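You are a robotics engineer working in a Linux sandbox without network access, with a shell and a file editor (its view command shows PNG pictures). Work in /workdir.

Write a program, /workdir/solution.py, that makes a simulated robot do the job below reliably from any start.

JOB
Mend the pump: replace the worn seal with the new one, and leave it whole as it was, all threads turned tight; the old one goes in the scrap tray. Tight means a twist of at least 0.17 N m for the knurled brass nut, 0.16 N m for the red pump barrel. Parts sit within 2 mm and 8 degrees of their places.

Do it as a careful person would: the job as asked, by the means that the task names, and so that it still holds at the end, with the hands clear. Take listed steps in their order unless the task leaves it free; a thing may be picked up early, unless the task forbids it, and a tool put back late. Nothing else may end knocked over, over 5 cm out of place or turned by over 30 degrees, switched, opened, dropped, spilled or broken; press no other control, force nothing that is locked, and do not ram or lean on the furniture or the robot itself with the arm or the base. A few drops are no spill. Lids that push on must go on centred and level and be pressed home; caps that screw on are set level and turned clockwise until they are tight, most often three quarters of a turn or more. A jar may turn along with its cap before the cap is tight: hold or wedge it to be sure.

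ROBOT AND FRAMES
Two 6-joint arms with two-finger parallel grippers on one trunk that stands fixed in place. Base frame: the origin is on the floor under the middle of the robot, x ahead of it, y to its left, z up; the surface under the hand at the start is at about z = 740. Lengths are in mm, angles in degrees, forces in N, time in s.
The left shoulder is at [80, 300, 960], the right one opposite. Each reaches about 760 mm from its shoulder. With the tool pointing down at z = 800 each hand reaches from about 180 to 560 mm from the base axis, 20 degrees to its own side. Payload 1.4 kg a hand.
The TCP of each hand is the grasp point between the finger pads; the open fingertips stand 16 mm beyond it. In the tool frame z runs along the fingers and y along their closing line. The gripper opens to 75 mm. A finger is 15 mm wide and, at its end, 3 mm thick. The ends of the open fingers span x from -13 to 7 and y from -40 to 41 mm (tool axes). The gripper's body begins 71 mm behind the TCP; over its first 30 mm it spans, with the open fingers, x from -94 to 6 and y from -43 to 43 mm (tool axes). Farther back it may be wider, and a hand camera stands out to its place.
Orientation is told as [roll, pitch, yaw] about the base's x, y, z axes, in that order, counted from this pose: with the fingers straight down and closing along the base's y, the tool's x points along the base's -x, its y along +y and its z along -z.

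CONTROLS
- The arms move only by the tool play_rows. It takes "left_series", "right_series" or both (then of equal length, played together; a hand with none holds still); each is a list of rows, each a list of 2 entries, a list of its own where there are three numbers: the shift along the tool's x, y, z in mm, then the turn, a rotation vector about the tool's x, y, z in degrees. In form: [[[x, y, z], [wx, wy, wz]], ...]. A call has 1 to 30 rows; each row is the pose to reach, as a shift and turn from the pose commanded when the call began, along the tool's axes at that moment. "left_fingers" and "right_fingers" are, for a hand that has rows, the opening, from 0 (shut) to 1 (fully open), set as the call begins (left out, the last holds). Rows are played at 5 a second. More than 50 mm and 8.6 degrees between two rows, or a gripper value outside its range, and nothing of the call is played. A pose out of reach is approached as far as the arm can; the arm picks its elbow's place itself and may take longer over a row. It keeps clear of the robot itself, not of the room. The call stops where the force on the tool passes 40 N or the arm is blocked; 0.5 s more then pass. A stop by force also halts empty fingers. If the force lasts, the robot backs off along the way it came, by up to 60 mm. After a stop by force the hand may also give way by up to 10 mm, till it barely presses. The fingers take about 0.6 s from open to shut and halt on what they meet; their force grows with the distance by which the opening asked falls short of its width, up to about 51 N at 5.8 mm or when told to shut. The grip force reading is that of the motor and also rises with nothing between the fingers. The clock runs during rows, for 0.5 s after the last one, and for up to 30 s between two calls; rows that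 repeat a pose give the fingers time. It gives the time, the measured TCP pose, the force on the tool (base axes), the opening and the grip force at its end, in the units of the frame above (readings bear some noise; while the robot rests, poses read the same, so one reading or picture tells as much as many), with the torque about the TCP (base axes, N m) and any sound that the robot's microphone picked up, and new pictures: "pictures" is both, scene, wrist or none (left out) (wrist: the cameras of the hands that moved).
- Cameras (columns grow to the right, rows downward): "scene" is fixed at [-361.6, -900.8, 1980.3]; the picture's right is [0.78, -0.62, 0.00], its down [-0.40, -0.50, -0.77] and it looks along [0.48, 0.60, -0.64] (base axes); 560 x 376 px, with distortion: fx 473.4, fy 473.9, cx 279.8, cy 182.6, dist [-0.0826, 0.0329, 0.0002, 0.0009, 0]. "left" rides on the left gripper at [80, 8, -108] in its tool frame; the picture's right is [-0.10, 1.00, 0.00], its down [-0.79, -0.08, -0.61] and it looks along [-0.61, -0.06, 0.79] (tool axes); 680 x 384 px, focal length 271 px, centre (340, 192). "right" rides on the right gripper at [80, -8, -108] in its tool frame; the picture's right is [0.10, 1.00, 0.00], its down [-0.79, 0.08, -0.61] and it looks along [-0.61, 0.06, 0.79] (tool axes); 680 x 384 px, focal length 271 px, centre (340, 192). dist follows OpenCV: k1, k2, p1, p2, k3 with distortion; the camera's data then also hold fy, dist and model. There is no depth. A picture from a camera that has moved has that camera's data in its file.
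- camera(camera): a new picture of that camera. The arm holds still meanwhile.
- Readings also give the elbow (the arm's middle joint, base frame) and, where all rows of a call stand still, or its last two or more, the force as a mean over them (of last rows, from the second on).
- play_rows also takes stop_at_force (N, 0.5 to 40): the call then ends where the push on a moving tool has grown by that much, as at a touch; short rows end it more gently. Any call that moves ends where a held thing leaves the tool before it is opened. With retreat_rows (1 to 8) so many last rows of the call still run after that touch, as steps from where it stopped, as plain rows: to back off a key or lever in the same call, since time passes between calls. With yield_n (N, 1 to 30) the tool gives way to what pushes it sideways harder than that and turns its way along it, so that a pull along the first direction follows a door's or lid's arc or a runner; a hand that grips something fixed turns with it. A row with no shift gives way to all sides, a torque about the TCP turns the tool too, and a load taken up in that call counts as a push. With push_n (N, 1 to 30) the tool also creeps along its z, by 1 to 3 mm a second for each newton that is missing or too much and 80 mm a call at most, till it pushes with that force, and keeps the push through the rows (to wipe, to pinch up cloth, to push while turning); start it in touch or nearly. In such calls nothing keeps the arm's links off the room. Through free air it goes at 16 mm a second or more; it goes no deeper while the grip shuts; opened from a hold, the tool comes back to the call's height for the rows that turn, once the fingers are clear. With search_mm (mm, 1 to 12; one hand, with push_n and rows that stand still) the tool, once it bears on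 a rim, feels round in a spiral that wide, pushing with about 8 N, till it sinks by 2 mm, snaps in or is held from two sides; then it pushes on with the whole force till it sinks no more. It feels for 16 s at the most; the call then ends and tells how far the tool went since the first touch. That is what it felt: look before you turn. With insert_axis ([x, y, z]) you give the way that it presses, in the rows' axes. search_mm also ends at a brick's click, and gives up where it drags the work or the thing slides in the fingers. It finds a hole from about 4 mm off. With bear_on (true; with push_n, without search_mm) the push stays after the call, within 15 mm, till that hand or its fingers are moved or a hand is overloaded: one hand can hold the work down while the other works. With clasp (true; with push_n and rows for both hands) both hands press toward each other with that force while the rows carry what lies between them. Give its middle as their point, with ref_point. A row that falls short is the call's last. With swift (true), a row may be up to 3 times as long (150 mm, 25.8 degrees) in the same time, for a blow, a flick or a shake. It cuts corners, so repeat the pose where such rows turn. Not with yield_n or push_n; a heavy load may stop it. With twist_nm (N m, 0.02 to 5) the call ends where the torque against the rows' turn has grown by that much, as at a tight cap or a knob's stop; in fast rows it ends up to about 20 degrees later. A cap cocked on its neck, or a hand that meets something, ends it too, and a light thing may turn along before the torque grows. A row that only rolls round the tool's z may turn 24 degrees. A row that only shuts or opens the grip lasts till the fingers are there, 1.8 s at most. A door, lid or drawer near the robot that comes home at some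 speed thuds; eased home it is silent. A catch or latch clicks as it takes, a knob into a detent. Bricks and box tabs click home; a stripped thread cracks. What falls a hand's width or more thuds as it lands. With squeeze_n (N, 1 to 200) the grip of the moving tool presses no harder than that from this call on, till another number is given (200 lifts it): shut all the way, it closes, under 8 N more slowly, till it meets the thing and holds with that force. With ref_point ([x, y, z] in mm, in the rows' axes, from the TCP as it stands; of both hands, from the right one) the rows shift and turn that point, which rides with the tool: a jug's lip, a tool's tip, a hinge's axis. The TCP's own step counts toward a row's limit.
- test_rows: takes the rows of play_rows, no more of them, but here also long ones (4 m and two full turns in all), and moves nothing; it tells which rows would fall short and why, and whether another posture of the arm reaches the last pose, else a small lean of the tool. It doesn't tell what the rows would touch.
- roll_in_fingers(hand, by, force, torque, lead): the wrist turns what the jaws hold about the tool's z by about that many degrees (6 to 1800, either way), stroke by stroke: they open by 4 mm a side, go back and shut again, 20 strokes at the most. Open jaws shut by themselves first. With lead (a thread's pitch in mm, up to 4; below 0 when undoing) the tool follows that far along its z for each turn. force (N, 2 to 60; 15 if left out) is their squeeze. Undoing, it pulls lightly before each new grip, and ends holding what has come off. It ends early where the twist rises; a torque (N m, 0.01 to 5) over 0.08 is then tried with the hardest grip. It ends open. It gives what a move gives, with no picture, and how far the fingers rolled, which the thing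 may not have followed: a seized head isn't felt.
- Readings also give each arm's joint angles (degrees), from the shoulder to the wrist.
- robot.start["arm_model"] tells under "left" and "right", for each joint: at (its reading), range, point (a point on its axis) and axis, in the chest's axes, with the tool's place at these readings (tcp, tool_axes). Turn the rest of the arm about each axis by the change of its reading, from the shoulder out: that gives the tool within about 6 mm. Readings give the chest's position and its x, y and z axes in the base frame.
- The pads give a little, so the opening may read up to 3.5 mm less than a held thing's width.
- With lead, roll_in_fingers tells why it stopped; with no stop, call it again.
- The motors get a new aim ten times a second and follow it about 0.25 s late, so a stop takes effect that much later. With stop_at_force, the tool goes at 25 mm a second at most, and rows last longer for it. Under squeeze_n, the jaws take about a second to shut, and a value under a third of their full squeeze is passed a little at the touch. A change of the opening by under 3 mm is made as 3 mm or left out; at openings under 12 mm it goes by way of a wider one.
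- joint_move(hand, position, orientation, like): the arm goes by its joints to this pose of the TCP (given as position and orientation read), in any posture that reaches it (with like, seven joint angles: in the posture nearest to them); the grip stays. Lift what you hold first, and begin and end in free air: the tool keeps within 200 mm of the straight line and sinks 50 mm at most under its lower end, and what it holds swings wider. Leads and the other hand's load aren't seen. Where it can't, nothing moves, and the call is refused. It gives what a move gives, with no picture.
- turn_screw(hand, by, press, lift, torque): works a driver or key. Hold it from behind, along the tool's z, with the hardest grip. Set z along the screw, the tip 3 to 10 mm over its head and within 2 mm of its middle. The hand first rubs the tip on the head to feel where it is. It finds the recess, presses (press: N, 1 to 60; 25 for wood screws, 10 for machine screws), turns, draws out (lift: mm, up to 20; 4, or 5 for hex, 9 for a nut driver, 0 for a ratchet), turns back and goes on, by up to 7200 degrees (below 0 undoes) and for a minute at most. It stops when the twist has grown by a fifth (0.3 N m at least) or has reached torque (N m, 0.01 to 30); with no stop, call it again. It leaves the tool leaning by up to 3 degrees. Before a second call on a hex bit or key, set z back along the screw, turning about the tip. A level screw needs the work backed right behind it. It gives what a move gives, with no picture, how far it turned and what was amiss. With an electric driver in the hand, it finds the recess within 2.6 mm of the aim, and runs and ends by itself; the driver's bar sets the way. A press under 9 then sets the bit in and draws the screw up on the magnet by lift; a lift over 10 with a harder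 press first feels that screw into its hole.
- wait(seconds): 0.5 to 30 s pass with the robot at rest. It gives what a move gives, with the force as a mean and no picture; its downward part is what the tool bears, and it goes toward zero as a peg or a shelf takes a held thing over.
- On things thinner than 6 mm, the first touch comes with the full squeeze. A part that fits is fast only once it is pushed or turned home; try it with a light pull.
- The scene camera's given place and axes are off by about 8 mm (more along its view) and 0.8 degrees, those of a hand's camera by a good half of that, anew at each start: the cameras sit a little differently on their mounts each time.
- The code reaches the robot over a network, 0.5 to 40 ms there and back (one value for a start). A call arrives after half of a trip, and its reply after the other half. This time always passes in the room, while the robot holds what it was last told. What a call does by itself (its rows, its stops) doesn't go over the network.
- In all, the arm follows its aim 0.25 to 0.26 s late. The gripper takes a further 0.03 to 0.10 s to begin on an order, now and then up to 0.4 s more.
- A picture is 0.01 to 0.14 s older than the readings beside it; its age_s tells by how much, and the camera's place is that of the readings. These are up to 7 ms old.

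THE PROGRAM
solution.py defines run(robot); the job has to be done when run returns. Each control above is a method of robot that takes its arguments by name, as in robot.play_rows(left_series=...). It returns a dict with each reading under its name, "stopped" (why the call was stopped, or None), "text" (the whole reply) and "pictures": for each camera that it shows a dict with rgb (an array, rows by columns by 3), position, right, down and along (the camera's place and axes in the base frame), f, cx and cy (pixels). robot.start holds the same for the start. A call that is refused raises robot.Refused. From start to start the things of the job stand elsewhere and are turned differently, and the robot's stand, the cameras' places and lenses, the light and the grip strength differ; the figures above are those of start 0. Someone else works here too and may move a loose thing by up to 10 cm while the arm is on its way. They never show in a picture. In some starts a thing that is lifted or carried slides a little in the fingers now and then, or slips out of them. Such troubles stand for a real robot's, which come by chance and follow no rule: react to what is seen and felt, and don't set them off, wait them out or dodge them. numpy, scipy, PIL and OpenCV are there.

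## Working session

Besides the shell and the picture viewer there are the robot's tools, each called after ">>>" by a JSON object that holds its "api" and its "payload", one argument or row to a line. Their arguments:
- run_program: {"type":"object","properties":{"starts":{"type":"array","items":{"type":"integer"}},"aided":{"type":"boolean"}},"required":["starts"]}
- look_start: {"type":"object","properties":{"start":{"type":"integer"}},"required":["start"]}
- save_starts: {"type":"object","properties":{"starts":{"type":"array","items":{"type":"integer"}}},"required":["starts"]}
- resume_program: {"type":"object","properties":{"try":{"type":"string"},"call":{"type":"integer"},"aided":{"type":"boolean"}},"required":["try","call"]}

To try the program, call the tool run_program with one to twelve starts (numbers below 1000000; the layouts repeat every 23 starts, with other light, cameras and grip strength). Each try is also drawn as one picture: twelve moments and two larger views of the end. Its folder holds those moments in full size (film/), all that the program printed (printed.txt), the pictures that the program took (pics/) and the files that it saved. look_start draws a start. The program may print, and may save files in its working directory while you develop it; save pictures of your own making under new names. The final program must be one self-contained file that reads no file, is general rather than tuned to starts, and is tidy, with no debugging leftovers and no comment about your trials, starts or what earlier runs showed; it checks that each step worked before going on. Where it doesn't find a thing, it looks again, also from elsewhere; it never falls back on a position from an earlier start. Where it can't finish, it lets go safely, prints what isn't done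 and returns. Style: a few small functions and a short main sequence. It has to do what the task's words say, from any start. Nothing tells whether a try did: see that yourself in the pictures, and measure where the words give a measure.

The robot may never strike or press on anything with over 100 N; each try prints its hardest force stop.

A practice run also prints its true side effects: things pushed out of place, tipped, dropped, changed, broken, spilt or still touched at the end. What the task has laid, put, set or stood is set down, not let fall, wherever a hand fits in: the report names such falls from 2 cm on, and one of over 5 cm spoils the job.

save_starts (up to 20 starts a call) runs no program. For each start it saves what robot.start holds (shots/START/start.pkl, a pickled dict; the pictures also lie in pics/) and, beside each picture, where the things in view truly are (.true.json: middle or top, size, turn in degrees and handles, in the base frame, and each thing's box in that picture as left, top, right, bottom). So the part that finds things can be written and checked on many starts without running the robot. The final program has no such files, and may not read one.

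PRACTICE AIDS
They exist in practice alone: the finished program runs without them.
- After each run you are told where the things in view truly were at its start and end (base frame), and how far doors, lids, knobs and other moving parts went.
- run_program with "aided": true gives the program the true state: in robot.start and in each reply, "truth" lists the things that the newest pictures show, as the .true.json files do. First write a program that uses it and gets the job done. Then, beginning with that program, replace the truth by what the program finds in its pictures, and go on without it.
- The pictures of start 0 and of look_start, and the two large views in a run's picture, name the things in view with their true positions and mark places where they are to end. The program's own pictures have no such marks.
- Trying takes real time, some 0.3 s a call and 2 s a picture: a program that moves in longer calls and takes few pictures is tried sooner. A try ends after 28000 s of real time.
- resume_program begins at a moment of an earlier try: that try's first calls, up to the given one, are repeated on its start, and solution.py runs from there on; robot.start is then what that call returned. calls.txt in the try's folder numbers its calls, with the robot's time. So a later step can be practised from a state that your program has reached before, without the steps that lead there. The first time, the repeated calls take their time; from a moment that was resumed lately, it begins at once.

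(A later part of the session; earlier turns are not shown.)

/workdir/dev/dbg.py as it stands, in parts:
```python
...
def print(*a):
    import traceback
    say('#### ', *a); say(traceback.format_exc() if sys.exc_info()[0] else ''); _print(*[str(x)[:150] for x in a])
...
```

View /tmp/m.png

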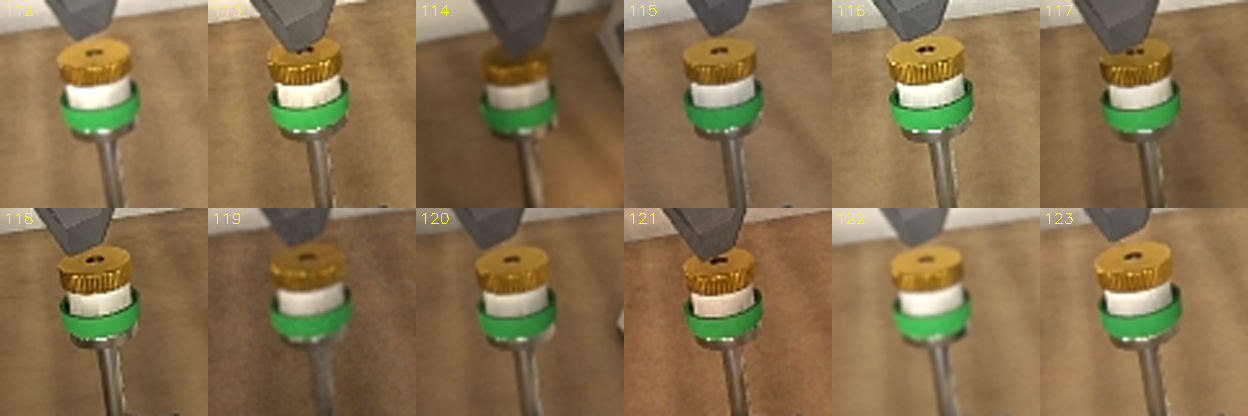

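```bash
cd /workdir; cmp solution.py runs/060_start123/solution.py && echo "solution.py is the tested file"; cat > /tmp/s119.py <<'E'
import glob, cv2, numpy as np
d='/workdir/runs/060_start119'
C=[l.split() for l in open(d+'/calls.txt') if l[0].isdigit()]
P=sorted([p for p in glob.glob(d+'/pics/*.png') if not p.split('/')[-1].startswith('000')], key=lambda p:int(p.split('/')[-1].split('_')[0]))
cam=[c for c in C if c[3]=='camera']; print(len(P),len(cam)); P=P[-len(cam):]
S=[(float(c[1]),p) for c,p in zip(cam,P) if 'left' in p.split('/')[-1] and 470<float(c[1])<560]
print([(t,p.split('/')[-1][:3]) for t,p in S])
ims=[]
for t,p in S[:24]:
    im=cv2.resize(cv2.imread(p),(320,181),interpolation=cv2.INTER_AREA); cv2.putText(im,str(t),(3,15),0,.5,(0,255,255),1); ims.append(im)
while len(ims)%4: ims.append(ims[0]*0)
cv2.imwrite('/tmp/m119.png',np.vstack([np.hstack(ims[i:i+4]) for i in range(0,len(ims),4)]))
E
python /tmp/s119.py; grep -nE "open\(|pickle|truth|import os|time\.sleep" solution.py
```

```text
solution.py is the tested file
218 218
[(472.1, '317'), (472.1, '318'), (477.4, '323'), (481.5, '326'), (485.2, '330'), (489.2, '334'), (492.5, '338'), (495.8, '341'), (500.8, '345'), (504.0, '350'), (504.8, '352'), (505.7, '354'), (506.5, '356'), (508.3, '358'), (510.6, '362'), (516.8, '371'), (524.7, '377'), (526.1, '379'), (529.3, '381'), (531.6, '384'), (535.7, '387'), (539.5, '391'), (543.5, '395'), (546.8, '398'), (550.2, '402'), (553.5, '405'), (556.8, '408')]
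```

View /tmp/m119.png

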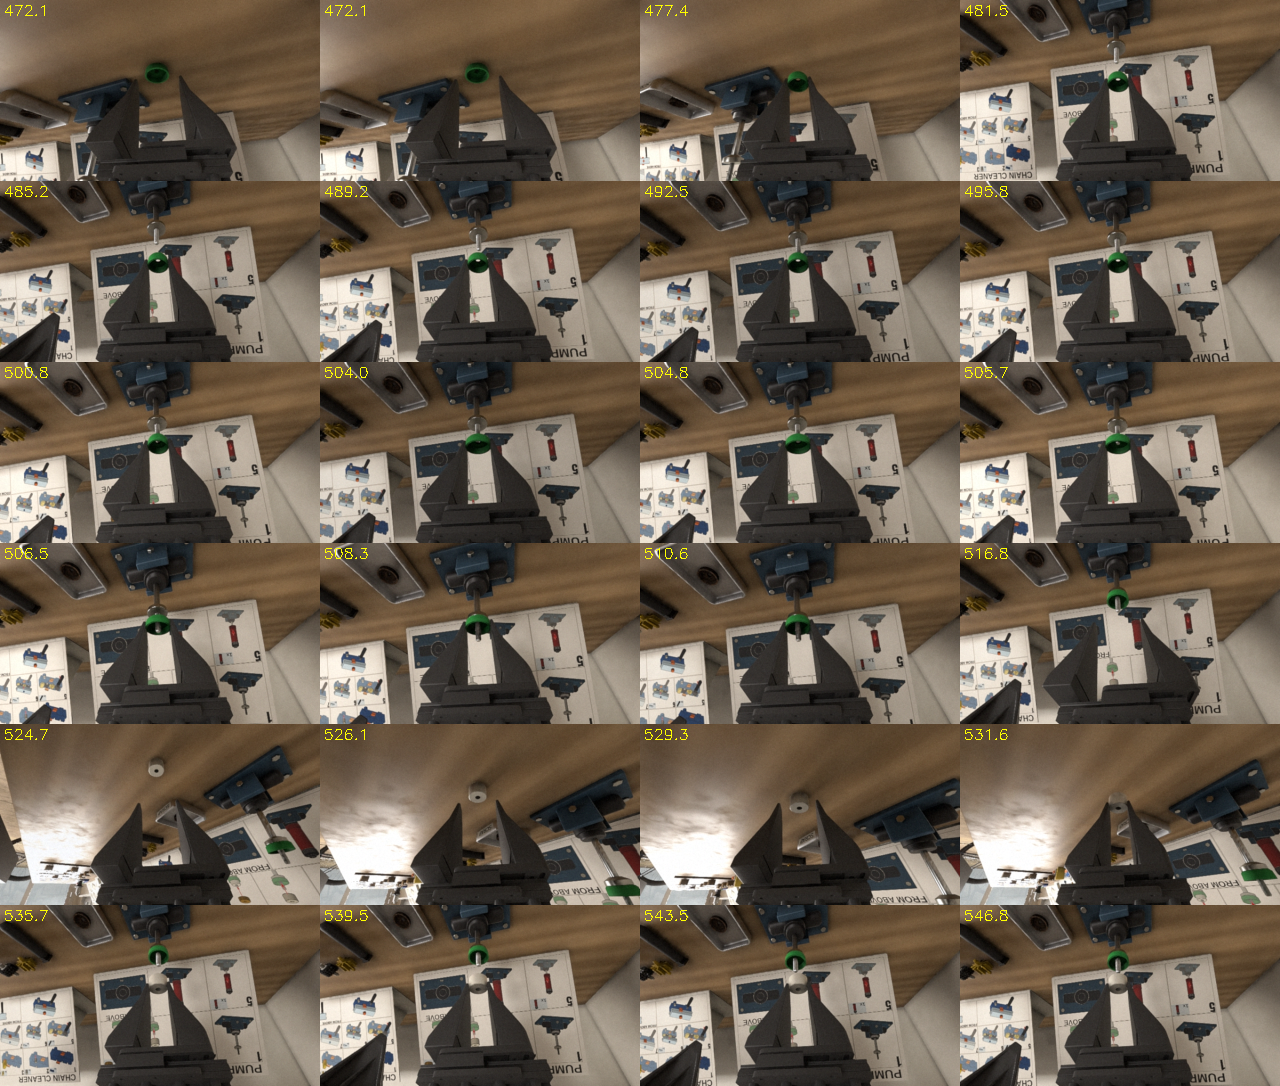

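```bash
cd /workdir; sed -i 's/470<float(c\[1\])<560/443<float(c[1])<473/' /tmp/s119.py; python /tmp/s119.py; awk '$2>453 && $2<472' runs/060_start119/calls.txt | tr '\n' '|'
```

```text
218 218
[(446.2, '295'), (451.7, '298'), (452.9, '300'), (456.1, '302'), (456.1, '303'), (467.4, '313'), (468.9, '315'), (472.1, '317'), (472.1, '318')]
261 456.1 s play_rows|262 456.1 s camera|263 456.1 s camera|264 457.9 s play_rows|265 458.8 s play_rows|266 460.3 s play_rows|267 461.7 s play_rows|268 462.4 s play_rows|269 463.4 s play_rows|270 465.1 s play_rows|271 467.4 s play_rows|272 467.4 s camera|273 468.9 s play_rows|274 468.9 s camera|
```

View /tmp/m119.png

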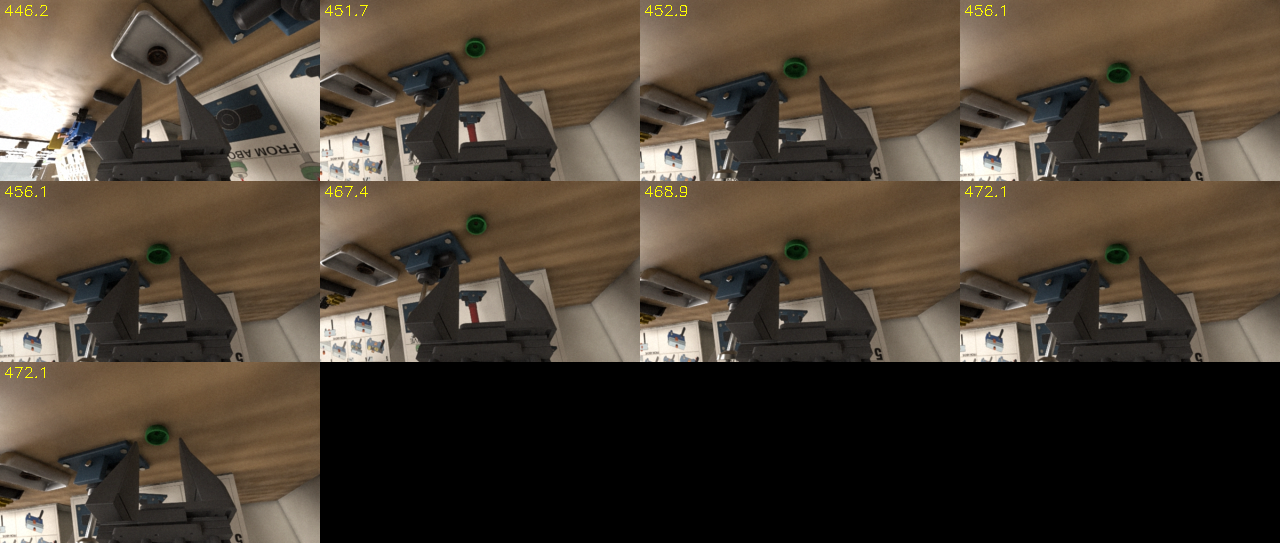

